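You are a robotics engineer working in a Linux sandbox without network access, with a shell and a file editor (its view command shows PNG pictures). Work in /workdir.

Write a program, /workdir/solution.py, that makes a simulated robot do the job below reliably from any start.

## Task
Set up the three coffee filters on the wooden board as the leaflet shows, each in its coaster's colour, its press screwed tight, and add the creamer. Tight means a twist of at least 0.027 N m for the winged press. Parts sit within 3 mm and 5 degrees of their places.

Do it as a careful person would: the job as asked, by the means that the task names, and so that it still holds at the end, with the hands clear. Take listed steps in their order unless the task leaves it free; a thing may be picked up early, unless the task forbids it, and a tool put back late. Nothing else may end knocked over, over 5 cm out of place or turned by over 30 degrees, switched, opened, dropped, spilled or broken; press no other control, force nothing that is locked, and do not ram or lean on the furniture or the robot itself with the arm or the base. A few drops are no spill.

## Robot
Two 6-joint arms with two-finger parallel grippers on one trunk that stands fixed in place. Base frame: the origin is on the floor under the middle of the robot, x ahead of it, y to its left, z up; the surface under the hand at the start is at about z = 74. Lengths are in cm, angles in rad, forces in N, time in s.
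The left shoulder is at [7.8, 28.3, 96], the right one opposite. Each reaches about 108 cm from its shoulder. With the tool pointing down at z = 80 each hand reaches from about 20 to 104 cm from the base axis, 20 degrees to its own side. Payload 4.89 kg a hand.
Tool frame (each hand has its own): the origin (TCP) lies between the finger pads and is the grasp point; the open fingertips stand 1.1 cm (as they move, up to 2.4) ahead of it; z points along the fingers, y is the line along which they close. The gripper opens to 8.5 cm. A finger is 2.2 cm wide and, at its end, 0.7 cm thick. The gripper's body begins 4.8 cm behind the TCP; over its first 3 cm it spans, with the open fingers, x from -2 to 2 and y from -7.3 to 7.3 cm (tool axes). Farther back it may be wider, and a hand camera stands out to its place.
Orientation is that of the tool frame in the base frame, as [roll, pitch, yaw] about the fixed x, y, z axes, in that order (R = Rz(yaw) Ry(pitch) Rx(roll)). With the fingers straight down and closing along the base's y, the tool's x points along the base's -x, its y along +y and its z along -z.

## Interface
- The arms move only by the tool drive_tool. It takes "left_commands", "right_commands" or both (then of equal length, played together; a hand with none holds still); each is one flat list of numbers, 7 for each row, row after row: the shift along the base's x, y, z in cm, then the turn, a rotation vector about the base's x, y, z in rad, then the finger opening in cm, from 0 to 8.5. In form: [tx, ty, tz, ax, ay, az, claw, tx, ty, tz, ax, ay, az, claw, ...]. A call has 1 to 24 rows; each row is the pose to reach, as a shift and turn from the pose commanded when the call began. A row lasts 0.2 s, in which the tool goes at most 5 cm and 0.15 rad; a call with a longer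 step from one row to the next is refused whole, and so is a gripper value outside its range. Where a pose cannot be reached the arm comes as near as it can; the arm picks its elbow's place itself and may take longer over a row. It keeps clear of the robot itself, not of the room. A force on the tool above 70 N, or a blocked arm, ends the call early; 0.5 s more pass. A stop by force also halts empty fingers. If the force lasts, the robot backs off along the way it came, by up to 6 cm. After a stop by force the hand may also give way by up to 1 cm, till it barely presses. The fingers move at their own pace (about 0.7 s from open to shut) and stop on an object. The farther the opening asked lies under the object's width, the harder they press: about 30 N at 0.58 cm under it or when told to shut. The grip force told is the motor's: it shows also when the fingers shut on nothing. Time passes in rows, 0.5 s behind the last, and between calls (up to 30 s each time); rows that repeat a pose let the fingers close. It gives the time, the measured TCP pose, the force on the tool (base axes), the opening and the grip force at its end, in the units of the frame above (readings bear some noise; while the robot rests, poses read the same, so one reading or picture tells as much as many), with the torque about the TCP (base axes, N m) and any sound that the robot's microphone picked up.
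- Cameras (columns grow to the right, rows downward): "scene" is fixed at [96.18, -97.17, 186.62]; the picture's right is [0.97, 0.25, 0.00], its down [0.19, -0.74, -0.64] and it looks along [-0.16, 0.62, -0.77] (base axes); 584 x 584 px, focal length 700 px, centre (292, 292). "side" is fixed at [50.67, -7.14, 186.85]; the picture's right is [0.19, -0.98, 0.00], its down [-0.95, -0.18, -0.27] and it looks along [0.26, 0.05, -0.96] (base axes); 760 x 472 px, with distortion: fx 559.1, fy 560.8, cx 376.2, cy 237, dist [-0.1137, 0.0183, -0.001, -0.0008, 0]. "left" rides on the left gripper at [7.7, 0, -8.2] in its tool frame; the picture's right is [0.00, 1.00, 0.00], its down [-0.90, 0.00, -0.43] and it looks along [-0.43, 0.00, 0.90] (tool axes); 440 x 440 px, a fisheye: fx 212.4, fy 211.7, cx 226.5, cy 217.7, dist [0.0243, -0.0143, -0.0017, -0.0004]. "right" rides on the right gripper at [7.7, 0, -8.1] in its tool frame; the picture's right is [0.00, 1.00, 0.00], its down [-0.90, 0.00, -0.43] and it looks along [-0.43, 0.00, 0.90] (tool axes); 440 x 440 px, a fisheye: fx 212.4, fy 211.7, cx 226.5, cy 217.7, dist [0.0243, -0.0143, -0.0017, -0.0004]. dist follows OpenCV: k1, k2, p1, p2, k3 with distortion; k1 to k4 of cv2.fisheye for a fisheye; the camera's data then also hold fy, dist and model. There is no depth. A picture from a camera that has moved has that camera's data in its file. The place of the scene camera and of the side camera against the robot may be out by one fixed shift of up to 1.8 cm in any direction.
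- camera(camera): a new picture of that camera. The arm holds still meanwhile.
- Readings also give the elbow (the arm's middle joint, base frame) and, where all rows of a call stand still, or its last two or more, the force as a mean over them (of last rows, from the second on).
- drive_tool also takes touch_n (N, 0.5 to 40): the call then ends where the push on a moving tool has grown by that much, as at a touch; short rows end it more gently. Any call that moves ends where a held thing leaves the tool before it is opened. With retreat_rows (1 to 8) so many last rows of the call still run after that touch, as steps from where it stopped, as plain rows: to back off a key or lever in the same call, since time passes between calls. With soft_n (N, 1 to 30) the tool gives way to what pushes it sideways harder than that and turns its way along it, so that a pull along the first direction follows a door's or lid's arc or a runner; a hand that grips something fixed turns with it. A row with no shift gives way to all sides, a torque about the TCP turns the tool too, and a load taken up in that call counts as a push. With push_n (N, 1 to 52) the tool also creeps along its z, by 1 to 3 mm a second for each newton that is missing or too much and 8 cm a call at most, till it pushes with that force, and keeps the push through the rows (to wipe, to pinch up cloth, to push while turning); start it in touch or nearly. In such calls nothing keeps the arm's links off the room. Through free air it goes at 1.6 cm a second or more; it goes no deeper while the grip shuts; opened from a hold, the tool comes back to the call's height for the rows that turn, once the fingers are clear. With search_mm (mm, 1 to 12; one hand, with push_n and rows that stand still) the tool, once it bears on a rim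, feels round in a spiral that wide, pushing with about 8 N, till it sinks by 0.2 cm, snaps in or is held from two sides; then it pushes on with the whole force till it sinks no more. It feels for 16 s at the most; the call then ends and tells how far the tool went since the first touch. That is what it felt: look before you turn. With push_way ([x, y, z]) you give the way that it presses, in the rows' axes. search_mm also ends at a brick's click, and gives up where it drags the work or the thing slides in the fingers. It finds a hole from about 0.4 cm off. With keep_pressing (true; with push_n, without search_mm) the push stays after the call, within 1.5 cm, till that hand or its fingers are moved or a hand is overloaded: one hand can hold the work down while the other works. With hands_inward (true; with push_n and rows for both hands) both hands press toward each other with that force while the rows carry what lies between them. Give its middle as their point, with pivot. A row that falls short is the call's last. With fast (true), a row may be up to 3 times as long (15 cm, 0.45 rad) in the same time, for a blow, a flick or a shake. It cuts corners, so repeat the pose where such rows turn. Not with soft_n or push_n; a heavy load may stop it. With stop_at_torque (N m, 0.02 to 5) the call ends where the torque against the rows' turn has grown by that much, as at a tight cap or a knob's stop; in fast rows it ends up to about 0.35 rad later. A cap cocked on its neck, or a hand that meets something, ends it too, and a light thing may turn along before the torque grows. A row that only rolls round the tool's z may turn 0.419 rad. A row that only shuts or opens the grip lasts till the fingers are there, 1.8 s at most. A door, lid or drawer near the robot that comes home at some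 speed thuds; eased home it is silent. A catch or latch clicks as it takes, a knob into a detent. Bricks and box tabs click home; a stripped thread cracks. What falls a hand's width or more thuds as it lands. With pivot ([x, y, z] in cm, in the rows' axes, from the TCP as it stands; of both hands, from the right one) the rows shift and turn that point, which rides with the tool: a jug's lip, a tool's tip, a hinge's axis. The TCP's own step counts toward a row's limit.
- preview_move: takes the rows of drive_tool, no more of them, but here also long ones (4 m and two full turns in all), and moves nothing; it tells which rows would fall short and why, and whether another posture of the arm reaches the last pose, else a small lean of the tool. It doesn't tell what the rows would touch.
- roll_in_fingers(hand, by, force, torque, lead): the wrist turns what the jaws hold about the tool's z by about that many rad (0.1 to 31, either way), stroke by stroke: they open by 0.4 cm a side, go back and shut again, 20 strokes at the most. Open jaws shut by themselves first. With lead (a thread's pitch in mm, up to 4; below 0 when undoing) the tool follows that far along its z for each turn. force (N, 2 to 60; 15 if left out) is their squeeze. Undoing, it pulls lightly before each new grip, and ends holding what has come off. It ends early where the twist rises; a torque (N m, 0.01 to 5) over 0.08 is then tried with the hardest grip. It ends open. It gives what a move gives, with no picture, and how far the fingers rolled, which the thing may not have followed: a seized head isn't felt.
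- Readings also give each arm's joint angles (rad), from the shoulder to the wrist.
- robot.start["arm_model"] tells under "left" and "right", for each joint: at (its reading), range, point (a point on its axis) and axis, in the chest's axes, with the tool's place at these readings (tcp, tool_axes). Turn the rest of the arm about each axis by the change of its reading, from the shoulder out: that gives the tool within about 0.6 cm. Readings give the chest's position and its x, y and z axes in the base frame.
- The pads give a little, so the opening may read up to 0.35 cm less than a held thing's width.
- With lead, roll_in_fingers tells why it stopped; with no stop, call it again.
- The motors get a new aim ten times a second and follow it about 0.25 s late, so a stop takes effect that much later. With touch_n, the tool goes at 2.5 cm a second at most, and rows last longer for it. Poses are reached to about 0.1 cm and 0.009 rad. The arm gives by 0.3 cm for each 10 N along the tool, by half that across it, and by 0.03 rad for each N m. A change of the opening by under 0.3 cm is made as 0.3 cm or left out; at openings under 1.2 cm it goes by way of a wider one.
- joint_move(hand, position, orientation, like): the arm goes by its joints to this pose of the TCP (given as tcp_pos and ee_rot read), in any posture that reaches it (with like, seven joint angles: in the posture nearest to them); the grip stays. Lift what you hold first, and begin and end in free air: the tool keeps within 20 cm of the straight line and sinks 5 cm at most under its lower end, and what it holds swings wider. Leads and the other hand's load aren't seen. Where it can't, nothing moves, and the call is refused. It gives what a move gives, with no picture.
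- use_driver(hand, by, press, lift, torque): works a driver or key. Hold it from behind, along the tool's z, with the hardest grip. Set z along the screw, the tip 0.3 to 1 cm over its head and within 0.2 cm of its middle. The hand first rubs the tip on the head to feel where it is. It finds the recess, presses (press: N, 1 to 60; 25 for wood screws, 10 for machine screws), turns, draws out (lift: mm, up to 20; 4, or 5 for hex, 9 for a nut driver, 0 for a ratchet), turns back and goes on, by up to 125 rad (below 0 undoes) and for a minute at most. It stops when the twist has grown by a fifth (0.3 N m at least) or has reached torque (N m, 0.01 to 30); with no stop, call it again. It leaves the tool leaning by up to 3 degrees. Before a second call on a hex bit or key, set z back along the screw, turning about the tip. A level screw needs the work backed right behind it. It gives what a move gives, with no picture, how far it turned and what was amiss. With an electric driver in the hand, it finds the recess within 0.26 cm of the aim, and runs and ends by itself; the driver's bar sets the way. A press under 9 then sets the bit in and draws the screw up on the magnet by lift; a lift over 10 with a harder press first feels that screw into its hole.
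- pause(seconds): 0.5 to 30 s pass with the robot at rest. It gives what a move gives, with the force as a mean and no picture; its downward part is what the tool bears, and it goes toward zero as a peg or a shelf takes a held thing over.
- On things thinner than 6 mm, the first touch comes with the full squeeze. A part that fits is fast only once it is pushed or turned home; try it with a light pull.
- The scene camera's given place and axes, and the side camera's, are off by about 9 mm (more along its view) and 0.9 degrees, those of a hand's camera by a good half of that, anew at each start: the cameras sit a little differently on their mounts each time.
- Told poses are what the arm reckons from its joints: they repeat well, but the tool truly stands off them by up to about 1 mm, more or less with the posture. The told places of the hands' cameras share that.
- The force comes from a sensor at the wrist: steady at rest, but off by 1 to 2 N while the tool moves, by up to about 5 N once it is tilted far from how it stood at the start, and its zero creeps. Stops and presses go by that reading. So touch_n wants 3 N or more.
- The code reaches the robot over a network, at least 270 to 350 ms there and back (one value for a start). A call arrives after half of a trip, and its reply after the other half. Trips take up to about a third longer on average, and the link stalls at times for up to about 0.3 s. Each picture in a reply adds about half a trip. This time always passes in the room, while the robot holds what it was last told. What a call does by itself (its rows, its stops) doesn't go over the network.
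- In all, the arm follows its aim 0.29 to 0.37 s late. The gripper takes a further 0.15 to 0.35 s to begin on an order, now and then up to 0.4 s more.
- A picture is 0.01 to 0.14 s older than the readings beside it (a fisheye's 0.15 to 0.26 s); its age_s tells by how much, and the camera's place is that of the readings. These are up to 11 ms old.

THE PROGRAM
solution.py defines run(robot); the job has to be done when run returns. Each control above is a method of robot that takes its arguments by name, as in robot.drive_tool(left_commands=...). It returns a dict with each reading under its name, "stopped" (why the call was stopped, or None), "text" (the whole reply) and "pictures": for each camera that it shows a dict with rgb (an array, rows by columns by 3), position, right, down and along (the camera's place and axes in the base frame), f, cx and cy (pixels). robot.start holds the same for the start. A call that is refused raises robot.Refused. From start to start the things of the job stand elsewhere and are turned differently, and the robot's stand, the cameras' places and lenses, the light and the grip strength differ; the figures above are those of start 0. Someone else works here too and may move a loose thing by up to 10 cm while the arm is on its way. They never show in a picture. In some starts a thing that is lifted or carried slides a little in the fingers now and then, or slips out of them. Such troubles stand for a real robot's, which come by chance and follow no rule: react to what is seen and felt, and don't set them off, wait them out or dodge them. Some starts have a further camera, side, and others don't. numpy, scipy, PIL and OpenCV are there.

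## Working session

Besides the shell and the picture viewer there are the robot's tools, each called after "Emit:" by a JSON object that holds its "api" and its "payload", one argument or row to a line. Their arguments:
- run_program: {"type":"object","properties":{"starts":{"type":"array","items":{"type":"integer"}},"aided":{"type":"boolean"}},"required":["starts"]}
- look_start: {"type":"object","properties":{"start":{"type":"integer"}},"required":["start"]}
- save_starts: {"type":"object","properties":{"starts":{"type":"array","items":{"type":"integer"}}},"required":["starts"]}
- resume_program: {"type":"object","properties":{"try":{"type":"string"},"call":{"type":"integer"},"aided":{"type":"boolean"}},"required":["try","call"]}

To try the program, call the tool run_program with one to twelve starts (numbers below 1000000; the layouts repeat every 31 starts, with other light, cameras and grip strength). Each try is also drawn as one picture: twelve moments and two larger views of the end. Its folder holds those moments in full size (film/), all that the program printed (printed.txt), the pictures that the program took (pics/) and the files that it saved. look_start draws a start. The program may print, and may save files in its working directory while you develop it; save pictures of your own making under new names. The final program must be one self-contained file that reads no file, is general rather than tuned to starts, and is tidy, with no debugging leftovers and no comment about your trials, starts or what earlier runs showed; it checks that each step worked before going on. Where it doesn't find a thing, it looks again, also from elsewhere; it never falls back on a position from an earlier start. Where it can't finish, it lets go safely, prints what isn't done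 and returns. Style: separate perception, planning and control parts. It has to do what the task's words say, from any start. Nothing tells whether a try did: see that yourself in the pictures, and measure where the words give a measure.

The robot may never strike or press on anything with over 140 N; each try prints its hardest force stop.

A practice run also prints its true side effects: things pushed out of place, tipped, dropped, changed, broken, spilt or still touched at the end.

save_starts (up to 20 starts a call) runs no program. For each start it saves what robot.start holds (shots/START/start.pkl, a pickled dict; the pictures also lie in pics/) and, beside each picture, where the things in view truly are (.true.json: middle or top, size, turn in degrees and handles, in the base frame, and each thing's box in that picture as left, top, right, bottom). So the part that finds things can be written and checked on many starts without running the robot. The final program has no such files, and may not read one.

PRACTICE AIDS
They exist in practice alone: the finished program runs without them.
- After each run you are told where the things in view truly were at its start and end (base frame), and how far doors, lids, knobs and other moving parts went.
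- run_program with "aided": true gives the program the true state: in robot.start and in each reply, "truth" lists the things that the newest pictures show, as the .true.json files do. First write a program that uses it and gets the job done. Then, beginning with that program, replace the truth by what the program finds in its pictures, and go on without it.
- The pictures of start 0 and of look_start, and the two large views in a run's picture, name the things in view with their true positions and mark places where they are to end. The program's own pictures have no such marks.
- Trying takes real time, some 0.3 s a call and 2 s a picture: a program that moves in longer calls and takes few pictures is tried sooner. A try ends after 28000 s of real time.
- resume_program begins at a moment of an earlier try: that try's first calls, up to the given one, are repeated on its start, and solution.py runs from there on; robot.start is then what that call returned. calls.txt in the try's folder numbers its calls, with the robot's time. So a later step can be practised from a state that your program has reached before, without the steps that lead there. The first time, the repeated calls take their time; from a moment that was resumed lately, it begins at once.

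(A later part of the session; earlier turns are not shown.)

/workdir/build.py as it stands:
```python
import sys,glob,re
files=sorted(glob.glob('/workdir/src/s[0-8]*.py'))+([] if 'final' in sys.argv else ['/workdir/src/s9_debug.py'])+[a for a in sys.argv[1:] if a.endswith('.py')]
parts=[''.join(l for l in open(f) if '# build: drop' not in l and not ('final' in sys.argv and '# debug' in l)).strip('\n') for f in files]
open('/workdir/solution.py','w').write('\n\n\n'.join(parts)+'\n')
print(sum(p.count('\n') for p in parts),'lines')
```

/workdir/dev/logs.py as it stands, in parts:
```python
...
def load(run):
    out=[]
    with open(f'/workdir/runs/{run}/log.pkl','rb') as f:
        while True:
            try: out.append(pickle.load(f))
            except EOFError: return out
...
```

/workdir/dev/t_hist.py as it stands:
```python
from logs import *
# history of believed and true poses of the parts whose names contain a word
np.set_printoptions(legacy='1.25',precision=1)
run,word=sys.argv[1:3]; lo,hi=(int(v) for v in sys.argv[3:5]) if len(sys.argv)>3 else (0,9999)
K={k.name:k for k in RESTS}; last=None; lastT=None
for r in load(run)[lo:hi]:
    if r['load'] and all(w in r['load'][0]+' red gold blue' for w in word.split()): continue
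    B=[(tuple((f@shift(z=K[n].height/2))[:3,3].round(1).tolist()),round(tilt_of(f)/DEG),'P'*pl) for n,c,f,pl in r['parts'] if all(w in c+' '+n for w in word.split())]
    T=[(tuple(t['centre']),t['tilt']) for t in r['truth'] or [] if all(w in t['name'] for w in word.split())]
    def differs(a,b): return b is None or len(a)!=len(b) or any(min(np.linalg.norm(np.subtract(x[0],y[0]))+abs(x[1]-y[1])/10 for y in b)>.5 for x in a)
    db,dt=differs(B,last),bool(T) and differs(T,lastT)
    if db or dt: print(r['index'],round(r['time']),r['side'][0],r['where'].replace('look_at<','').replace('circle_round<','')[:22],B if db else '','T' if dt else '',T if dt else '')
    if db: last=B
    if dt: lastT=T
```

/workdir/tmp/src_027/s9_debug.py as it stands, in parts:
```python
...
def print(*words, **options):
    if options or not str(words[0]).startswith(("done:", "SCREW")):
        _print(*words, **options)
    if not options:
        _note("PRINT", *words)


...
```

View /workdir/tmp/a.png

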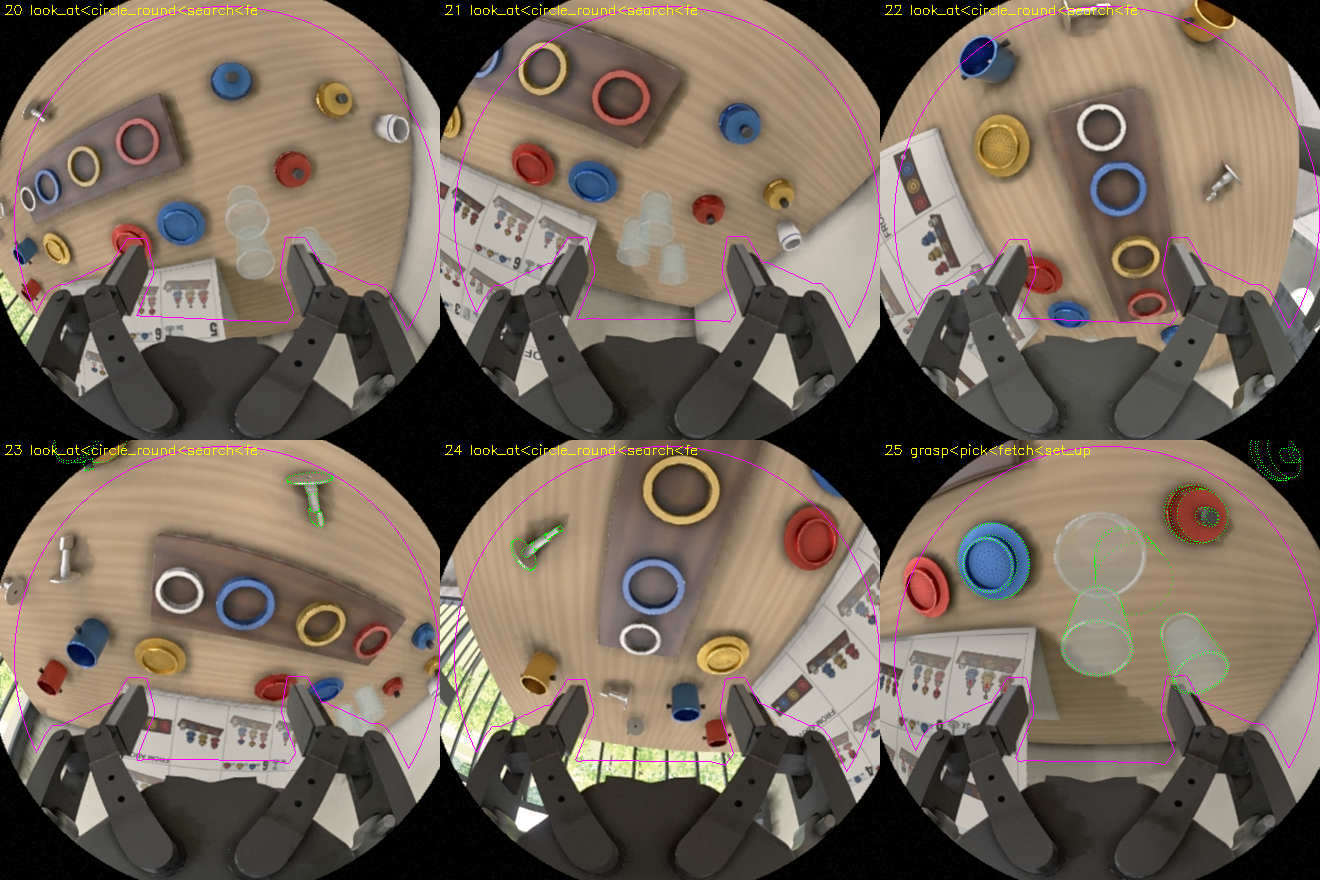

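```bash
cd /workdir/dev && export OMP_NUM_THREADS=1; head -30 t_plan.py; (python3 t_plan.py 013_start1 013_start2 013_start3 013_start4 > ../tmp/tp1.txt 2>&1 &); python3 t_plan.py 013_start5 013_start6 013_start7 013_start8 > ../tmp/tp2.txt 2>&1; sleep 15; cat ../tmp/tp1.txt ../tmp/tp2.txt | cut -c1-200 | tail -40; cd .. && python3 build.py tmp/inject.py
```

```text
"""planning-only dry run of the whole job on a layout"""
from prep import *
import time
def dry(w,verbose=True):
    pl=Planner(w); stacks={c:[] for c in (*COLOURS,'grey')}; busy='left'; log=[]; fails=[]
    steps=[(GLASS,'red'),(GLASS,'gold'),(CREAMER,'grey'),(GLASS,'blue')]+[(k,c) for k in STACK[1:] for c in COLOURS]
    for kind,colour in steps:
        goal=Goal(w.coaster(colour)@shift(z=kind.seat),all_round(UPRIGHT),kind.sink,tuple(stacks[colour]))
        for n in range(5):
            parts=[p for p in w.parts if p.kind is kind and not p.placed and p.colour in(colour,'grey')]
            d=[(t.cost,i,t) for i,p in enumerate(parts) if (t:=pl.transfer(p,[goal],busy))]
            if d: _,i,t=min(d); part=parts[i]
            else:
                nb=sorted((o for o in w.parts if not o.placed and o not in parts),key=lambda o:min(np.linalg.norm(o.middle-p.middle) for p in parts))
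                t=pl.staging(parts,busy) or pl.staging(nb[:3],busy)
                if not t: break
                part=t.part
            load=Load(part,inverse(t.grip.frame)@part.frame); f=pl.placings(t.side,load,t.grip.width,t.goal,t.grip.frame)[0][1]
            ps=ARMS[t.side].poses(np.array([t.grip.frame,f]))
            log.append(f"{'' if d else '*'}{part.kind.name[-5:]}:{t.side[0]}{ps[0,4]/DEG:.0f}{'' if d else '/w%.1f'%t.grip.width}({t.cost:.0f})")
            if d and kind is LID and len(pl.lowering(t.side,load,t.grip.width,f,goal))<3: log.append('NOHINGE')
            if pl.route(t.side,pl.park(t.side),backed_off(t.grip.frame),8.5) is None: log.append('NOROUTE')
            part.frame=f@load.frame; busy=t.side
            if d: part.placed=True; stacks[colour].append(part); break
        if not d:
            fails.append(f'{parts[0]} at {parts[0].middle[:2]} yaw {heading(parts[0].frame[:,2])/DEG:.0f}'); part=parts[0]; part.frame=goal.spot; part.placed=True; stacks[colour].append(part)
        if kind is PRESS:
            c=pl.screwing(np.append(goal.spot[:2,3],TABLE+THREAD_START+3.9+2.44),stacks[colour],busy)
            if c is None: fails.append('screw '+colour)
            else: log.append(f'S{c[0][0]}{(c[1][1]-c[1][0])/DEG:.0f}'); busy=c[0]
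013_start1 glass:l-0(1) glass:l15(1) eamer:l15(2) glass:l25(2) plate:r-0(1) plate:r-0(0) plate:l-0(1) cup:r15(2) cup:r-0(1) cup:r15(1) *press:r37/w0.6(2) press:r-0(1) Sr335 *press:r-21/w1.0(2) *press:
013_start2 glass:l-0(1) glass:l-0(1) eamer:l15(1) glass:l-0(1) plate:l15(1) plate:r-0(1) plate:l15(1) cup:r15(2) cup:r-0(1) cup:r-0(1) *press:r37/w0.6(3) press:r-0(1) Sr335 *press:r-48/w0.6(1) press:r
013_start3 glass:l-0(1) glass:l-0(1) eamer:l25(2) glass:l25(2) plate:r-0(1) plate:r-0(0) plate:r-0(1) cup:r-0(1) cup:r15(1) cup:r-0(1) *press:r37/w0.6(2) press:r-0(1) Sr335 *press:r37/w0.6(2) press:r-
013_start4 glass:l-0(1) glass:l-0(1) eamer:l15(2) glass:l25(2) plate:r-0(1) plate:r-0(0) plate:r15(1) cup:r-0(1) cup:r-0(1) cup:r-0(1) *press:r41/w1.0(9) press:r-0(1) Sr335 *press:r-47/w0.6(1) press:r
013_start5 glass:l-0(1) glass:l-0(1) eamer:l15(2) glass:l35(2) plate:r-0(1) plate:r15(1) plate:r-0(0) cup:r-0(1) cup:r-0(1) cup:r-0(1) *press:r-42/w0.6(11) press:r-0(1) Sr335 *press:r37/w0.6(2) press:
013_start6 glass:l-0(1) glass:l-0(1) eamer:l-0(1) glass:l25(2) plate:l-0(0) plate:l15(1) plate:l-0(0) cup:r15(1) cup:r-0(1) cup:r-0(1) *press:r-47/w0.6(2) press:r15(1) Sl335 *press:r37/w0.6(2) press:r
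013_start7 glass:l-0(1) glass:l15(1) eamer:l25(2) glass:l25(2) plate:l-0(0) plate:r15(1) plate:l15(1) cup:r15(2) cup:r-0(1) cup:r-0(1) *press:r37/w0.6(1) press:r15(1) Sl335 *press:r29/w0.2(5) *press:r
013_start8 glass:l-0(1) glass:l-0(1) eamer:l25(2) glass:l25(2) plate:r15(1) plate:r-0(0) plate:l15(1) cup:r-0(1) cup:r15(1) cup:r-0(1) *press:r37/w0.6(1) press:r-0(1) Sr335 *press:r37/w0.6(2) press:r-
2471 lines
```

```bash
cd /workdir && grep -c "NOHINGE\|NOROUTE\|FAIL" tmp/tp1.txt tmp/tp2.txt; cat tmp/tp1.txt tmp/tp2.txt | rev | cut -c1-60 | rev
```

```text
tmp/tp1.txt:4
tmp/tp2.txt:4bash: rev: command not found
bash: rev: command not found
```

Emit:
{"api": "run_program", "payload": {
  "starts": [37,41,43,44,48,50,53,54,55,56],
  "aided": true
}}

```text
start 37: the program ran to its end; ended at 2453 s after 1022 calls; force stops 0; side effects: none; picture: runs/028_start37/film.png
truly, at the start (base frame, cm): short glass middle [103.3, 28.0, 77.8], turned -127.0 degrees; red drip plate middle [88.5, 9.2, 74.9], turned 75.0 degrees; red brewing cup middle [88.1, -21.7, 76.7], turned -17.0 degrees; red phin lid middle [70.9, 41.4, 75.9], turned -107.0 degrees; short glass middle [92.7, 37.5, 77.8], turned -65.0 degrees; gold drip plate middle [88.8, -2.8, 74.9], turned -102.0 degrees; gold brewing cup middle [57.1, -13.2, 76.7], turned 33.0 degrees; gold phin lid middle [56.6, 12.9, 75.9], turned 92.0 degrees; short glass middle [60.5, 4.3, 77.8], turned 136.0 degrees; blue drip plate middle [89.2, 24.5, 74.9], turned -9.0 degrees; blue brewing cup middle [78.5, -25.2, 76.7], turned -91.0 degrees; blue phin lid middle [54.6, 21.8, 75.9], turned 139.0 degrees; china creamer middle [59.6, 37.8, 76.5], turned 125.0 degrees; winged press middle [70.6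, -26.3, 75.6], turned -101.0 degrees; winged press middle [84.7, -37.9, 75.6], turned 102.0 degrees; winged press middle [76.5, -38.7, 75.6], turned 84.0 degrees
truly, at the end (base frame, cm): short glass middle [73.1, -5.4, 79.6], turned -160.0 degrees; red drip plate middle [73.1, 15.5, 83.6], turned 158.0 degrees; red brewing cup middle [73.1, 15.5, 86.3], turned 89.0 degrees; red phin lid middle [73.0, 15.5, 90.3], turned -136.0 degrees; short glass middle [73.0, 5.0, 79.6], turned -112.0 degrees; gold drip plate middle [72.9, 5.1, 83.6], turned -93.0 degrees; gold brewing cup middle [73.0, 5.1, 86.3], turned 90.0 degrees; gold phin lid middle [97.5, -2.1, 75.8], turned -151.0 degrees; short glass middle [73.1, 15.4, 79.6], turned 144.0 degrees; blue drip plate middle [73.1, -5.5, 83.6], turned -168.0 degrees; blue brewing cup middle [73.1, -5.5, 86.3], turned 91.0 degrees; blue phin lid middle [73.0, -5.6, 90.3], turned 95.0 degrees; china creamer middle [73.0, -13.0, 78.3], turned 51.0 degrees; winged press middle [73.1, -5.5, 87.4], turned 148.0 degrees; winged press middle [73.0, 5.1, 87.4], turned 43.0 degrees; winged press middle [73.1, 15.5, 87.4], turned -79.0 degrees
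trouble with the glass of the red filter: it slipped out of the fingers
trouble with the press of the red filter: it slipped out of the fingers
trouble with the press of the blue filter: it slipped out of the fingers
trouble with the press of the blue filter: it slipped out of the fingers
trouble with the press of the blue filter: it slipped out of the fingers
trouble with the press of the blue filter: it slipped out of the fingers
trouble with the lid of the gold filter: it slipped out of the fingers
trouble with the lid of the gold filter: no hand can take the part where it seems to be
trouble with the lid of the gold filter: no hand can take the part where it seems to be
trouble with the lid of the gold filter: no hand can take the part where it seems to be
trouble with the lid of the gold filter: no hand can take the part where it seems to be
trouble with the lid of the gold filter: no hand can take the part where it seems to be
NOT DONE: the lid of the gold filter, and what comes after it there
cpu 256.4 sim 2453.2

start 41: the program ran to its end; ended at 2087 s after 892 calls; force stops 0; side effects: none; picture: runs/028_start41/film.png
truly, at the start (base frame, cm): short glass middle [103.1, 15.8, 77.8], turned 48.0 degrees; red drip plate middle [89.1, 6.1, 74.9], turned -169.0 degrees; red brewing cup middle [88.0, -51.2, 76.7], turned -163.0 degrees; red phin lid middle [74.2, 29.5, 75.9], turned 7.0 degrees; short glass middle [76.3, 43.8, 77.8], turned 161.0 degrees; gold drip plate middle [91.3, -19.3, 74.9], turned 0.0 degrees; gold brewing cup middle [53.2, -41.1, 76.7], turned -75.0 degrees; gold phin lid middle [87.7, 26.3, 75.9], turned -96.0 degrees; short glass middle [57.3, 15.2, 77.8], turned 161.0 degrees; blue drip plate middle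 [100.7, 31.3, 74.9], turned 75.0 degrees; blue brewing cup middle [57.5, -3.0, 76.7], turned -90.0 degrees; blue phin lid middle [72.0, 18.1, 75.9], turned 150.0 degrees; china creamer middle [96.4, 41.3, 76.5], turned -107.0 degrees; winged press middle [65.9, -35.4, 75.6], turned -132.0 degrees; winged press middle [71.1, -49.9, 75.6], turned -108.0 degrees; winged press middle [94.0, -28.9, 75.6], turned 22.0 degrees
truly, at the end (base frame, cm): short glass middle [73.1, -5.0, 79.6], turned 15.0 degrees; red drip plate middle [73.0, 5.5, 83.6], turned 28.0 degrees; red brewing cup middle [72.9, 5.5, 86.3], turned 90.0 degrees; red phin lid middle [73.0, 5.5, 90.3], turned -21.0 degrees; short glass middle [73.1, -15.5, 79.6], turned -128.0 degrees; gold drip plate middle [73.0, -5.0, 83.6], turned 153.0 degrees; gold brewing cup middle [73.0, -5.0, 86.3], turned 89.0 degrees; gold phin lid middle [73.0, -5.0, 90.3], turned -142.0 degrees; short glass middle [73.1, 5.5, 79.6], turned 177.0 degrees; blue drip plate middle [73.1, -15.5, 83.6], turned 160.0 degrees; blue brewing cup middle [73.1, -15.6, 86.3], turned 90.0 degrees; blue phin lid middle [94.4, 24.3, 75.9], turned 144.0 degrees; china creamer middle [73.0, -23.1, 78.3], turned 144.0 degrees; winged press middle [72.9, 5.5, 87.4], turned 168.0 degrees; winged press middle [73.1, -15.6, 87.4], turned 174.0 degrees; winged press middle [73.0, -5.0, 87.4], turned 15.0 degrees
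trouble with the glass of the blue filter: it slipped out of the fingers
trouble with the glass of the blue filter: it slipped out of the fingers
trouble with the drip plate of the red filter: it slipped out of the fingers
the red drip plate is in its place
trouble with the cup of the blue filter: it slipped out of the fingers
trouble with the lid of the blue filter: it slipped out of the fingers
trouble with the lid of the blue filter: no hand can take the part where it seems to be
trouble with the lid of the blue filter: no hand can take the part where it seems to be
trouble with the lid of the blue filter: no hand can take the part where it seems to be
trouble with the lid of the blue filter: no hand can take the part where it seems to be
trouble with the lid of the blue filter: no hand can take the part where it seems to be
NOT DONE: the lid of the blue filter, and what comes after it there
cpu 227.7 sim 2086.7

start 43: the program ran to its end; ended at 2454 s after 1032 calls; force stops 0; side effects: none; picture: runs/028_start43/film.png
truly, at the start (base frame, cm): short glass middle [83.7, 35.3, 77.8], turned -3.0 degrees; red drip plate middle [84.7, -12.4, 74.9], turned -88.0 degrees; red brewing cup middle [73.5, -41.7, 76.7], turned 120.0 degrees; red phin lid middle [83.5, 22.4, 75.9], turned -25.0 degrees; short glass middle [51.6, 11.7, 77.8], turned -177.0 degrees; gold drip plate middle [85.9, -29.0, 74.9], turned -82.0 degrees; gold brewing cup middle [91.2, -53.3, 76.7], turned -99.0 degrees; gold phin lid middle [59.6, 1.7, 75.9], turned -83.0 degrees; short glass middle [96.2, 19.8, 77.8], turned -84.0 degrees; blue drip plate middle [86.5, -1.0, 74.9], turned -90.0 degrees; blue brewing cup middle [85.4, -63.7, 76.7], turned 71.0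 degrees; blue phin lid middle [73.7, 19.3, 75.9], turned -138.0 degrees; china creamer middle [70.8, 34.4, 76.5], turned -43.0 degrees; winged press middle [82.4, -47.1, 75.6], turned -117.0 degrees; winged press middle [104.1, -36.7, 75.6], turned 44.0 degrees; winged press middle [59.6, -21.0, 75.6], turned 5.0 degrees
truly, at the end (base frame, cm): short glass middle [73.1, -20.5, 79.6], turned -111.0 degrees; red drip plate middle [73.0, 0.5, 83.6], turned 39.0 degrees; red brewing cup middle [73.0, 0.4, 86.3], turned -90.0 degrees; red phin lid middle [72.9, 0.4, 90.3], turned 5.0 degrees; short glass middle [73.1, 0.5, 79.6], turned 166.0 degrees; gold drip plate middle [73.0, -10.0, 83.6], turned -14.0 degrees; gold brewing cup middle [73.1, -10.0, 86.3], turned 90.0 degrees; gold phin lid middle [73.0, -10.0, 90.3], turned -127.0 degrees; short glass middle [73.1, -9.9, 79.6], turned -146.0 degrees; blue drip plate middle [73.0, -20.4, 83.6], turned 69.0 degrees; blue brewing cup middle [73.0, -20.6, 86.3], turned -89.0 degrees; blue phin lid middle [73.0, -20.5, 90.3], turned 162.0 degrees; china creamer middle [73.0, -28.1, 78.3], turned 162.0 degrees; winged press middle [73.0, -20.6, 87.4], turned -89.0 degrees; winged press middle [73.0, 0.4, 87.4], turned -72.0 degrees; winged press middle [73.1, -10.0, 87.4], turned 106.0 degrees
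the creamer is not where it was
trouble with the creamer: it slipped out of the fingers
the creamer is not where it was
trouble with the creamer: it slipped out of the fingers
the press is no longer where it was
trouble with the drip plate of the red filter: it slipped out of the fingers
the red drip plate is in its place
the press is no longer where it was
the table has changed
trouble with the drip plate of the blue filter: it slipped out of the fingers
trouble with the drip plate of the blue filter: it slipped out of the fingers
the blue drip plate is in its place
trouble with the press of the blue filter: it slipped out of the fingers
cpu 266.4 sim 2453.6

start 44: the program ran to its end; ended at 2092 s after 871 calls; force stops 0; side effects: none; picture: runs/028_start44/film.png
truly, at the start (base frame, cm): short glass middle [97.0, 31.8, 77.8], turned 58.0 degrees; red drip plate middle [89.1, 0.9, 74.9], turned -103.0 degrees; red brewing cup middle [95.3, -42.6, 76.7], turned 24.0 degrees; red phin lid middle [83.6, 31.0, 75.9], turned -122.0 degrees; short glass middle [94.0, 22.1, 77.8], turned -65.0 degrees; gold drip plate middle [86.0, -19.9, 74.9], turned -90.0 degrees; gold brewing cup middle [57.1, -29.6, 76.7], turned -166.0 degrees; gold phin lid middle [74.0, 39.9, 75.9], turned -3.0 degrees; short glass middle [81.3, 20.3, 77.8], turned -94.0 degrees; blue drip plate middle [87.9, 11.5, 74.9], turned 179.0 degrees; blue brewing cup middle [83.3, -30.8, 76.7], turned -168.0 degrees; blue phin lid middle [68.7, 25.3, 75.9], turned -15.0 degrees; china creamer middle [79.3, 49.3, 76.5], turned 25.0 degrees; winged press middle [70.7, -33.0, 75.6], turned 179.0 degrees; winged press middle [75.5, -46.7, 75.6], turned -104.0 degrees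; winged press middle [59.7, -7.5, 75.6], turned 37.0 degrees
truly, at the end (base frame, cm): 
trouble with the creamer: it slipped out of the fingers
trouble with the creamer: it slipped out of the fingers
trouble with the creamer: no hand can take the part where it seems to be
trouble with the creamer: no hand can take the part where it seems to be
trouble with the creamer: no hand can take the part where it seems to be
trouble with the creamer: no hand can take the part where it seems to be
trouble with the glass of the blue filter: it slipped out of the fingers
trouble with the lid of the red filter: it slipped out of the fingers
NOT DONE: the creamer, and what comes after it there
cpu 236.0 sim 2091.9

start 48: the program ran to its end; ended at 8477 s after 2167 calls; force stops 0; side effects: none; picture: runs/028_start48/film.png
truly, at the start (base frame, cm): short glass middle [56.7, 12.9, 77.8], turned -7.0 degrees; red drip plate middle [91.1, 4.2, 74.9], turned -102.0 degrees; red brewing cup middle [91.3, -23.8, 76.7], turned -81.0 degrees; red phin lid middle [92.3, 35.6, 75.9], turned 46.0 degrees; short glass middle [87.5, 25.8, 77.8], turned 12.0 degrees; gold drip plate middle [90.8, -12.3, 74.9], turned -71.0 degrees; gold brewing cup middle [93.9, -38.5, 76.7], turned -144.0 degrees; gold phin lid middle [55.7, 24.7, 75.9], turned -59.0 degrees; short glass middle [58.0, 1.3, 77.8], turned -10.0 degrees; blue drip plate middle [92.1, 47.3, 74.9], turned -15.0 degrees; blue brewing cup middle [81.2, -27.0, 76.7], turned -43.0 degrees; blue phin lid middle [66.9, 38.5, 75.9], turned 172.0 degrees; china creamer middle [76.6, 35.9, 76.5], turned 138.0 degrees; winged press middle [57.5, -17.0, 75.6], turned -86.0 degrees; winged press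 middle [58.8, -30.1, 75.6], turned -179.0 degrees; winged press middle [73.9, -40.5, 75.6], turned 89.0 degrees
truly, at the end (base frame, cm): short glass middle [73.1, 15.5, 79.6], turned -7.0 degrees; red drip plate middle [73.2, 15.5, 83.6], turned 29.0 degrees; red brewing cup middle [73.2, 15.4, 86.3], turned 90.0 degrees; red phin lid middle [58.9, 10.9, 75.9], turned -15.0 degrees; short glass middle [73.1, -5.5, 79.6], turned 54.0 degrees; gold drip plate middle [73.0, 4.9, 83.6], turned -103.0 degrees; gold brewing cup middle [73.1, 4.9, 86.3], turned 91.0 degrees; gold phin lid middle [73.0, 4.9, 90.3], turned -88.0 degrees; short glass middle [73.0, 5.0, 79.6], turned -28.0 degrees; blue drip plate middle [73.1, -5.4, 83.6], turned 37.0 degrees; blue brewing cup middle [73.0, -5.4, 86.3], turned 90.0 degrees; blue phin lid middle [98.8, -19.9, 75.8], turned -50.0 degrees; china creamer middle [73.0, -13.0, 78.3], turned 48.0 degrees; winged press middle [73.0, -5.4, 87.4], turned 123.0 degrees; winged press middle [73.2, 15.4, 87.4], turned 165.0 degrees; winged press middle [73.1, 4.9, 87.4], turned -14.0 degrees
trouble with the drip plate of the gold filter: it slipped out of the fingers
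trouble with the drip plate of the gold filter: it slipped out of the fingers
trouble with the drip plate of the gold filter: it slipped out of the fingers
trouble with the drip plate of the gold filter: it slipped out of the fingers
the blue drip plate is not where it was
trouble with the lid of the red filter: it does not sit right
the top of the red stack is not as it should be
the press is not where it was
trouble with the press of the red filter: no such part is to be seen
trouble with the press of the red filter: no such part is to be seen
trouble with the press of the red filter: no hand can take the part where it seems to be
trouble with the press of the red filter: no such part is to be seen
trouble with taking the press off the board: no hand can take the part where it seems to be
the press is not where it was
trouble with the press of the red filter: no such part is to be seen
trouble with the press of the red filter: no such part is to be seen
trouble with the lid of the blue filter: it slipped out of the fingers
trouble with the lid of the blue filter: no hand can take the part where it seems to be
trouble with the lid of the blue filter: no hand can take the part where it seems to be
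trouble with taking the press off the board: the press is not where it was
trouble with the lid of the blue filter: no hand can take the part where it seems to be
trouble with the lid of the blue filter: no hand can take the part where it seems to be
trouble with the lid of the blue filter: no hand can take the part where it seems to be
trouble with taking the press off the board: no hand can take the part where it seems to be
trouble with taking the press off the board: no hand can take the part where it seems to be
NOT DONE: the press of the red filter, and what comes after it there
NOT DONE: the lid of the blue filter, and what comes after it there
cpu 8535.4 sim 8477.0

start 50: the program ran to its end; ended at 1921 s after 859 calls; force stops 0; side effects: none; picture: runs/028_start50/film.png
truly, at the start (base frame, cm): short glass middle [65.9, 34.6, 77.8], turned -178.0 degrees; red drip plate middle [86.0, -6.1, 74.9], turned 7.0 degrees; red brewing cup middle [98.7, -41.2, 76.7], turned -86.0 degrees; red phin lid middle [54.7, 13.3, 75.9], turned -15.0 degrees; short glass middle [70.8, 16.6, 77.8], turned 16.0 degrees; gold drip plate middle [90.4, -27.1, 74.9], turned -59.0 degrees; gold brewing cup middle [89.1, -45.1, 76.7], turned 90.0 degrees; gold phin lid middle [53.3, 23.7, 75.9], turned 24.0 degrees; short glass middle [83.4, 20.6, 77.8], turned 167.0 degrees; blue drip plate middle [90.7, 5.1, 74.9], turned 180.0 degrees; blue brewing cup middle [77.4, -40.5, 76.7], turned 141.0 degrees; blue phin lid middle [102.1, 24.2, 75.9], turned -123.0 degrees; china creamer middle [93.6, 33.7, 76.5], turned -119.0 degrees; winged press middle [60.7, -3.8, 75.6], turned 48.0 degrees; winged press middle [55.3, -40.7, 75.6], turned -122.0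 degrees; winged press middle [61.1, -30.7, 75.6], turned -90.0 degrees
truly, at the end (base frame, cm): short glass middle [73.1, -15.6, 79.6], turned 87.0 degrees; red drip plate middle [73.0, 5.6, 83.6], turned 61.0 degrees; red brewing cup middle [73.1, 5.5, 86.3], turned 90.0 degrees; red phin lid middle [73.0, 5.5, 90.3], turned -59.0 degrees; short glass middle [73.1, 5.5, 79.6], turned -17.0 degrees; gold drip plate middle [73.1, -5.0, 83.6], turned 28.0 degrees; gold brewing cup middle [73.1, -5.1, 86.3], turned -90.0 degrees; gold phin lid middle [73.0, -5.0, 90.3], turned -20.0 degrees; short glass middle [73.1, -5.0, 79.6], turned 135.0 degrees; blue drip plate middle [73.0, -15.6, 83.6], turned -53.0 degrees; blue brewing cup middle [73.0, -15.7, 86.3], turned -88.0 degrees; blue phin lid middle [73.0, -15.6, 90.3], turned 163.0 degrees; china creamer middle [73.0, -23.0, 78.3], turned -125.0 degrees; winged press middle [73.0, -15.7, 87.4], turned 62.0 degrees; winged press middle [73.1, 5.5, 87.4], turned 118.0 degrees; winged press middle [73.1, -5.1, 87.4], turned -71.0 degrees
trouble with the creamer: it slipped out of the fingers
trouble with the creamer: it slipped out of the fingers
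trouble with the drip plate of the gold filter: it slipped out of the fingers
trouble with the cup of the gold filter: it slipped out of the fingers
the gold cup is in its place
trouble with the cup of the blue filter: it slipped out of the fingers
cpu 134.7 sim 1921.0

start 53: the program ran to its end; ended at 1743 s after 808 calls; force stops 0; side effects: none; picture: runs/028_start53/film.png
truly, at the start (base frame, cm): short glass middle [95.4, 19.5, 77.8], turned -53.0 degrees; red drip plate middle [88.0, -8.6, 74.9], turned 40.0 degrees; red brewing cup middle [89.2, -34.4, 76.7], turned 48.0 degrees; red phin lid middle [76.4, 36.1, 75.9], turned 16.0 degrees; short glass middle [85.2, 21.8, 77.8], turned -28.0 degrees; gold drip plate middle [71.5, -40.7, 74.9], turned -134.0 degrees; gold brewing cup middle [51.0, -23.2, 76.7], turned 62.0 degrees; gold phin lid middle [71.5, 19.7, 75.9], turned -124.0 degrees; short glass middle [65.5, 37.0, 77.8], turned -55.0 degrees; blue drip plate middle [89.1, 6.4, 74.9], turned -37.0 degrees; blue brewing cup middle [81.6, -49.2, 76.7], turned -88.0 degrees; blue phin lid middle [55.8, 1.1, 75.9], turned -124.0 degrees; china creamer middle [49.8, 21.7, 76.5], turned -1.0 degrees; winged press middle [60.9, -30.6, 75.6], turned -19.0 degrees; winged press middle [56.8, -42.1, 75.6], turned -6.0 degrees; winged press middle [86.5, -19.6, 75.6], turned 118.0 degrees
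truly, at the end (base frame, cm): short glass middle [73.0, -5.0, 79.6], turned -115.0 degrees; red drip plate middle [73.0, 5.5, 83.6], turned 150.0 degrees; red brewing cup middle [73.1, 5.5, 86.3], turned -91.0 degrees; red phin lid middle [73.0, 5.4, 90.3], turned -28.0 degrees; short glass middle [73.0, 5.5, 79.6], turned -46.0 degrees; gold drip plate middle [73.0, -5.1, 83.6], turned -121.0 degrees; gold brewing cup middle [73.1, -5.1, 86.3], turned 90.0 degrees; gold phin lid middle [73.0, -5.1, 90.3], turned -154.0 degrees; short glass middle [73.0, -15.4, 79.6], turned -163.0 degrees; blue drip plate middle [73.0, -15.5, 83.6], turned -155.0 degrees; blue brewing cup middle [72.9, -15.6, 86.3], turned 89.0 degrees; blue phin lid middle [73.0, -15.5, 90.3], turned -169.0 degrees; china creamer middle [73.0, -23.0, 78.3], turned -49.0 degrees; winged press middle [72.9, -15.6, 87.4], turned -43.0 degrees; winged press middle [73.1, -5.1, 87.4], turned -75.0 degrees; winged press middle [73.1, 5.5, 87.4], turned 86.0 degrees
trouble with the creamer: it slipped out of the fingers
trouble with taking the creamer off the board: no hand can take the part where it seems to be
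trouble with the creamer: it slipped out of the fingers
trouble with the creamer: it slipped out of the fingers
trouble with the lid of the gold filter: it slipped out of the fingers
cpu 136.1 sim 1742.9

start 54: the program ran to its end; ended at 1453 s after 650 calls; force stops 0; side effects: none; picture: runs/028_start54/film.png
truly, at the start (base frame, cm): short glass middle [93.4, 18.6, 77.8], turned 81.0 degrees; red drip plate middle [96.0, -6.5, 74.9], turned -163.0 degrees; red brewing cup middle [88.2, -34.9, 76.7], turned 174.0 degrees; red phin lid middle [70.4, 31.0, 75.9], turned 69.0 degrees; short glass middle [96.1, 30.5, 77.8], turned 83.0 degrees; gold drip plate middle [94.7, -21.2, 74.9], turned -52.0 degrees; gold brewing cup middle [85.7, -44.3, 76.7], turned -100.0 degrees; gold phin lid middle [63.3, -1.2, 75.9], turned -90.0 degrees; short glass middle [78.8, 16.7, 77.8], turned 56.0 degrees; blue drip plate middle [95.1, 6.1, 74.9], turned -64.0 degrees; blue brewing cup middle [63.8, -24.1, 76.7], turned 56.0 degrees; blue phin lid middle [86.7, 40.0, 75.9], turned 65.0 degrees; china creamer middle [55.1, 7.6, 76.5], turned 160.0 degrees; winged press middle [58.4, -37.8, 75.6], turned 97.0 degrees; winged press middle [112.5, -35.1, 75.6], turned -69.0 degrees; winged press middle [69.1, -33.7, 75.6], turned -61.0 degrees
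truly, at the end (base frame, cm): short glass middle [78.1, -5.0, 79.6], turned 33.0 degrees; red drip plate middle [78.0, 5.5, 83.6], turned -77.0 degrees; red brewing cup middle [78.0, 5.5, 86.3], turned -90.0 degrees; red phin lid middle [77.9, 5.5, 90.3], turned 9.0 degrees; short glass middle [78.1, -15.5, 79.6], turned 5.0 degrees; gold drip plate middle [78.0, -5.0, 83.6], turned 128.0 degrees; gold brewing cup middle [78.0, -5.0, 86.3], turned 89.0 degrees; gold phin lid middle [77.9, -5.0, 90.3], turned -120.0 degrees; short glass middle [78.1, 5.5, 79.6], turned 24.0 degrees; blue drip plate middle [78.0, -15.6, 83.6], turned -59.0 degrees; blue brewing cup middle [78.1, -15.6, 86.3], turned 89.0 degrees; blue phin lid middle [78.0, -15.6, 90.3], turned -25.0 degrees; china creamer middle [78.0, -23.1, 78.3], turned 113.0 degrees; winged press middle [78.0, -5.0, 87.4], turned 104.0 degrees; winged press middle [78.1, -15.6, 87.4], turned -152.0 degrees; winged press middle [78.0, 5.5, 87.4], turned 148.0 degrees
trouble with the drip plate of the gold filter: it slipped out of the fingers
the gold drip plate is in its place
trouble with the press of the blue filter: it slipped out of the fingers
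cpu 82.3 sim 1452.6

start 55: the program ran to its end; ended at 1619 s after 736 calls; force stops 0; side effects: none; picture: runs/028_start55/film.png
truly, at the start (base frame, cm): short glass middle [100.8, 20.2, 77.8], turned 176.0 degrees; red drip plate middle [86.5, -8.0, 74.9], turned -90.0 degrees; red brewing cup middle [67.6, -36.0, 76.7], turned 75.0 degrees; red phin lid middle [86.8, 32.5, 75.9], turned -171.0 degrees; short glass middle [54.4, 18.5, 77.8], turned 110.0 degrees; gold drip plate middle [90.5, -19.6, 74.9], turned 165.0 degrees; gold brewing cup middle [77.0, -42.5, 76.7], turned 176.0 degrees; gold phin lid middle [68.7, 20.4, 75.9], turned 160.0 degrees; short glass middle [86.8, 20.5, 77.8], turned 87.0 degrees; blue drip plate middle [89.8, 3.6, 74.9], turned -34.0 degrees; blue brewing cup middle [78.8, -57.4, 76.7], turned 141.0 degrees; blue phin lid middle [51.4, 29.5, 75.9], turned 19.0 degrees; china creamer middle [85.4, 45.9, 76.5], turned 104.0 degrees; winged press middle [89.0, -39.0, 75.6], turned -179.0 degrees; winged press middle [68.1, -47.1, 75.6], turned 146.0 degrees; winged press middle [90.8, -29.0, 75.6], turned -167.0 degrees
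truly, at the end (base frame, cm): short glass middle [73.0, -15.4, 79.6], turned 143.0 degrees; red drip plate middle [73.0, 5.5, 83.6], turned 100.0 degrees; red brewing cup middle [73.0, 5.5, 86.3], turned -90.0 degrees; red phin lid middle [72.9, 5.5, 90.3], turned 145.0 degrees; short glass middle [73.1, -4.9, 79.6], turned 75.0 degrees; gold drip plate middle [73.0, -5.0, 83.6], turned -61.0 degrees; gold brewing cup middle [73.1, -5.0, 86.3], turned 90.0 degrees; gold phin lid middle [73.0, -5.0, 90.3], turned 132.0 degrees; short glass middle [73.0, 5.6, 79.6], turned 70.0 degrees; blue drip plate middle [73.0, -15.5, 83.6], turned 86.0 degrees; blue brewing cup middle [72.9, -15.5, 86.3], turned -91.0 degrees; blue phin lid middle [73.0, -15.5, 90.3], turned -27.0 degrees; china creamer middle [73.0, -23.0, 78.3], turned -19.0 degrees; winged press middle [73.0, 5.5, 87.4], turned 76.0 degrees; winged press middle [72.9, -15.5, 87.4], turned 1.0 degrees; winged press middle [73.1, -5.0, 87.4], turned -147.0 degrees
trouble with the cup of the red filter: it slipped out of the fingers
trouble with the cup of the gold filter: it slipped out of the fingers
trouble with the lid of the gold filter: it slipped out of the fingers
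cpu 94.9 sim 1618.9

start 56: the program ran to its end; ended at 1918 s after 857 calls; force stops 0; side effects: none; picture: runs/028_start56/film.png
truly, at the start (base frame, cm): short glass middle [97.6, 24.0, 77.8], turned 102.0 degrees; red drip plate middle [86.4, -14.9, 74.9], turned -101.0 degrees; red brewing cup middle [102.7, -44.6, 76.7], turned -54.0 degrees; red phin lid middle [61.9, 19.7, 75.9], turned -88.0 degrees; short glass middle [51.8, -1.7, 77.8], turned 26.0 degrees; gold drip plate middle [87.2, -26.6, 74.9], turned 0.0 degrees; gold brewing cup middle [68.1, -60.2, 76.7], turned 151.0 degrees; gold phin lid middle [82.7, 30.2, 75.9], turned -151.0 degrees; short glass middle [80.7, 20.7, 77.8], turned 67.0 degrees; blue drip plate middle [87.8, 0.6, 74.9], turned -106.0 degrees; blue brewing cup middle [82.9, -36.6, 76.7], turned -179.0 degrees; blue phin lid middle [105.6, 13.0, 75.9], turned 68.0 degrees; china creamer middle [62.1, 8.7, 76.5], turned 93.0 degrees; winged press middle [60.9, -20.0, 75.6], turned -80.0 degrees; winged press middle [78.9, -52.7, 75.6], turned -61.0 degrees; winged press middle [74.3, -40.6, 75.6], turned -92.0 degrees
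truly, at the end (base frame, cm): short glass middle [73.2, -20.5, 79.6], turned 22.0 degrees; red drip plate middle [73.0, 0.5, 83.6], turned -13.0 degrees; red brewing cup middle [73.0, 0.4, 86.3], turned 91.0 degrees; red phin lid middle [72.9, 0.4, 90.3], turned -148.0 degrees; short glass middle [73.1, 0.5, 79.6], turned 9.0 degrees; gold drip plate middle [73.0, -10.1, 83.6], turned 65.0 degrees; gold brewing cup middle [73.1, -10.1, 86.3], turned -90.0 degrees; gold phin lid middle [73.0, -10.2, 90.3], turned 118.0 degrees; short glass middle [73.1, -10.1, 79.6], turned 20.0 degrees; blue drip plate middle [73.1, -20.6, 83.6], turned -55.0 degrees; blue brewing cup middle [73.1, -20.6, 86.3], turned -91.0 degrees; blue phin lid middle [72.9, -20.6, 90.3], turned 21.0 degrees; china creamer middle [73.2, -28.0, 78.3], turned 48.0 degrees; winged press middle [73.1, -10.1, 87.4], turned -30.0 degrees; winged press middle [73.1, -20.6, 87.4], turned -145.0 degrees; winged press middle [73.0, 0.4, 87.4], turned 76.0 degrees
trouble with the drip plate of the blue filter: it slipped out of the fingers
trouble with the cup of the red filter: it slipped out of the fingers
trouble with the press of the red filter: it slipped out of the fingers
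trouble with the press of the gold filter: it slipped out of the fingers
trouble with the lid of the blue filter: it slipped out of the fingers
cpu 115.1 sim 1917.6
```

```bash
cd /workdir/dev && export OMP_NUM_THREADS=1; cat ../tmp/tp1.txt ../tmp/tp2.txt | grep -o "NOHINGE\|NOROUTE\|FAIL.*" | sort | uniq -c; for s in 37 41 44 48; do echo "== $s"; grep "PRINT" ../runs/028_start$s/trace.txt | grep -v "done:\|SCREW\|slipped out" | cut -c1-150 | uniq -c -f3 | head -14; done; python3 t_hist.py 028_start37 "gold lid" 190 400 | cut -c1-170 | head -8; python3 t_hist.py 028_start41 "blue lid" 150 400 | cut -c1-170 | head -8;  python3 t_hist.py 028_start44 "creamer" 20 100 | cut -c1-170 | head -14
```

```text
      1 FAILS [] 25
      1 FAILS [] 27
      3 FAILS [] 31
      1 FAILS [] 34
      1 FAILS [] 35
      1 FAILS [] 42
== 37
      1 [  51   115.9] PRINT INJECT glass at [60.6  4.4 84.3] lean 0
      1 [ 572  1316.5] PRINT INJECT press at [69.7  0.2 98.8] lean 0
      1 [ 652  1513.3] PRINT INJECT press at [69.8  0.2 98.8] lean 0
      1 [ 864  2042.5] PRINT INJECT gold lid at [74.9  3.9 97.4] lean 0
      5 [ 904  2127.4] PRINT trouble with the lid of the gold filter: no hand can take the part where it seems to be
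      1 [1022  2453.2] PRINT NOT DONE: the lid of the gold filter, and what comes after it there
      1 [1022  2453.2] PRINT cpu 256.4 sim 2453.2
== 41
      1 [ 112   303.4] PRINT INJECT glass at [ 77.8 -11.9  88.7] lean 35
      1 [ 151   407.5] PRINT INJECT glass at [ 57.6 -15.5  81.6] lean 3
      1 [ 236   618.7] PRINT INJECT red drip plate at [72.9  5.4 88.1] lean 14
      1 [ 252   647.1] PRINT the red drip plate is in its place
      1 [ 795  1843.6] PRINT INJECT blue lid at [86.3 12.3 87.3] lean 15
      5 [ 809  1870.6] PRINT trouble with the lid of the blue filter: no hand can take the part where it seems to be
      1 [ 892  2086.7] PRINT NOT DONE: the lid of the blue filter, and what comes after it there
      1 [ 892  2086.7] PRINT cpu 227.7 sim 2086.7
== 44
      1 [  84   198.0] PRINT INJECT creamer at [87.8 32.9 83.9] lean 35
      1 [ 136   316.1] PRINT INJECT creamer at [53.5  6.6 83.7] lean -33
      4 [ 150   346.3] PRINT trouble with the creamer: no hand can take the part where it seems to be
      1 [ 871  2091.9] PRINT NOT DONE: the creamer, and what comes after it there
      1 [ 871  2091.9] PRINT cpu 236.0 sim 2091.9
== 48
      1 [ 133   311.1] PRINT INJECT gold drip plate at [ 90.9 -12.2  80.2] lean 0
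      1 [ 158   361.6] PRINT INJECT gold drip plate at [75.3  5.8 89.7] lean 0
      1 [ 199   476.8] PRINT INJECT gold drip plate at [82.5  7.4 87. ] lean -58
      1 [ 257   633.5] PRINT INJECT gold drip plate at [58.4  2.5 89. ] lean 0
      1 [ 295   710.2] PRINT the blue drip plate is not where it was
      1 [ 709  1639.4] PRINT trouble with the lid of the red filter: it does not sit right
      1 [ 739  1704.6] PRINT the top of the red stack is not as it should be
      1 [ 827  2158.9] PRINT the press is not where it was
      2 [ 908  2560.5] PRINT trouble with the press of the red filter: no such part is to be seen
      1 [1045  3311.4] PRINT trouble with the press of the red filter: no hand can take the part where it seems to be
      1 [1145  3806.4] PRINT trouble with the press of the red filter: no such part is to be seen
      1 [1167  3911.8] PRINT trouble with taking the press off the board: no hand can take the part where it seems to be
      1 [1261  4385.9] PRINT the press is not where it was
      2 [1342  4782.2] PRINT trouble with the press of the red filter: no such part is to be seen
190 1926 r knobs<screw_down<tight [((56.6, 13.0, 75.9), 0, '')] T [((56.6, 12.9, 75.9), 0)]
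203 2050 l views_of<inspect [] T [((97.5, -2.1, 75.8), 136)]
246 2343 l grasp<pick<fetch<set_u [((97.8, -1.8, 75.8), 140, '')]  
150 1483 r search<put_aside [((72.0, 18.1, 75.9), 0, '')] T [((72.0, 18.1, 75.9), 0)]
181 1853 l search<inspect [] T [((94.4, 24.3, 75.9), 180)]
211 2039 l views_of<inspect [((94.5, 24.3, 75.9), 179, '')]  
20 113 l grasp<pick<fetch<set_u [((79.5, 49.4, 76.5), 0, '')] T [((79.3, 49.3, 76.5), 0)]
29 208 l search<inspect [] T [((88.9, 30.9, 76.2), 83)]
34 228 l grasp<pick<make_room<f [((89.1, 31.0, 76.2), 85, '')]  
37 266 l search<put_aside [] T [((58.5, 12.3, 76.2), 83)]
42 289 l grasp<pick<make_room<f [((58.7, 12.3, 76.2), 85, '')]  
45 326 l search<inspect []  
70 522 l grasp<pick<fetch<set_u [((61.5, 9.6, 76.8), 177, '')]  
```

```bash
cd /workdir/dev && export OMP_NUM_THREADS=1; python3 t_why.py "028_start37:246:gold lid" "028_start41:211:blue lid" "028_start44:70:creamer" | cut -c1-260; python3 t_hist.py 028_start48 "blue lid" 150 900 | cut -c1-170 | head -5;  python3 - <<'EOF'
from logs import *
L=load('028_start44')
for r in L[43:56]: print(r['index'],r['where'][-26:],[(t['centre'],t['tilt']) for t in r['truth'] if 'creamer' in t['name']])
EOF
grep -n "trouble with the lid of the red filter: it does not" ../runs/028_start48/trace.txt
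```

```text
== 028_start37:246:gold lid board [73.02  5.02] leaflet [98.08 -0.04] 0
gold lid [97.81 -1.75 75.84] tilt 140 bearing -48 4 grips
  left ok 0 reachable 0 []
  right ok 0 reachable 0 []
  staging None
== 028_start41:211:blue lid board [73.07 -5.03] leaflet [100.23 -16.08] 5
blue lid [94.46 24.28 75.92] tilt 179 bearing 49 0 grips
  staging None
== 028_start44:70:creamer board [73.1 -0. ] leaflet [95.17 -5.94] -1
creamer [61.51  9.56 76.77] tilt 177 bearing 90 0 grips
  staging None
150 1438 r aim<bring<set_up<attem [((67.0, 38.5, 75.9), 0, '')] T [((66.9, 38.5, 75.9), 0)]
515 5576 l views_of<inspect [] T [((98.8, -19.9, 75.8), 136)]
526 5651 l survey<search<inspect [((98.8, -20.0, 75.8), 139, '')]  
542 5845 r search<inspect []  
551 5898 l survey<search<inspect [((98.7, -19.9, 75.8), 139, '')]  
43 grasp<pick<make_room<fetch [([58.5, 12.3, 76.2], 83)]
44 <bring<put_aside<make_room [([53.1, 6.0, 79.8], 2)]
45 ircle_round<search<inspect []
46 ircle_round<search<inspect []
47 ircle_round<search<inspect []
48 ircle_round<search<inspect []
49 ircle_round<search<inspect []
50 ircle_round<search<inspect []
51 ircle_round<search<inspect []
52 ircle_round<search<inspect []
53 ircle_round<search<inspect []
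54 ircle_round<search<inspect []
55 ircle_round<search<inspect []
1000:[ 709  1639.4] PRINT trouble with the lid of the red filter: it does not sit right
```

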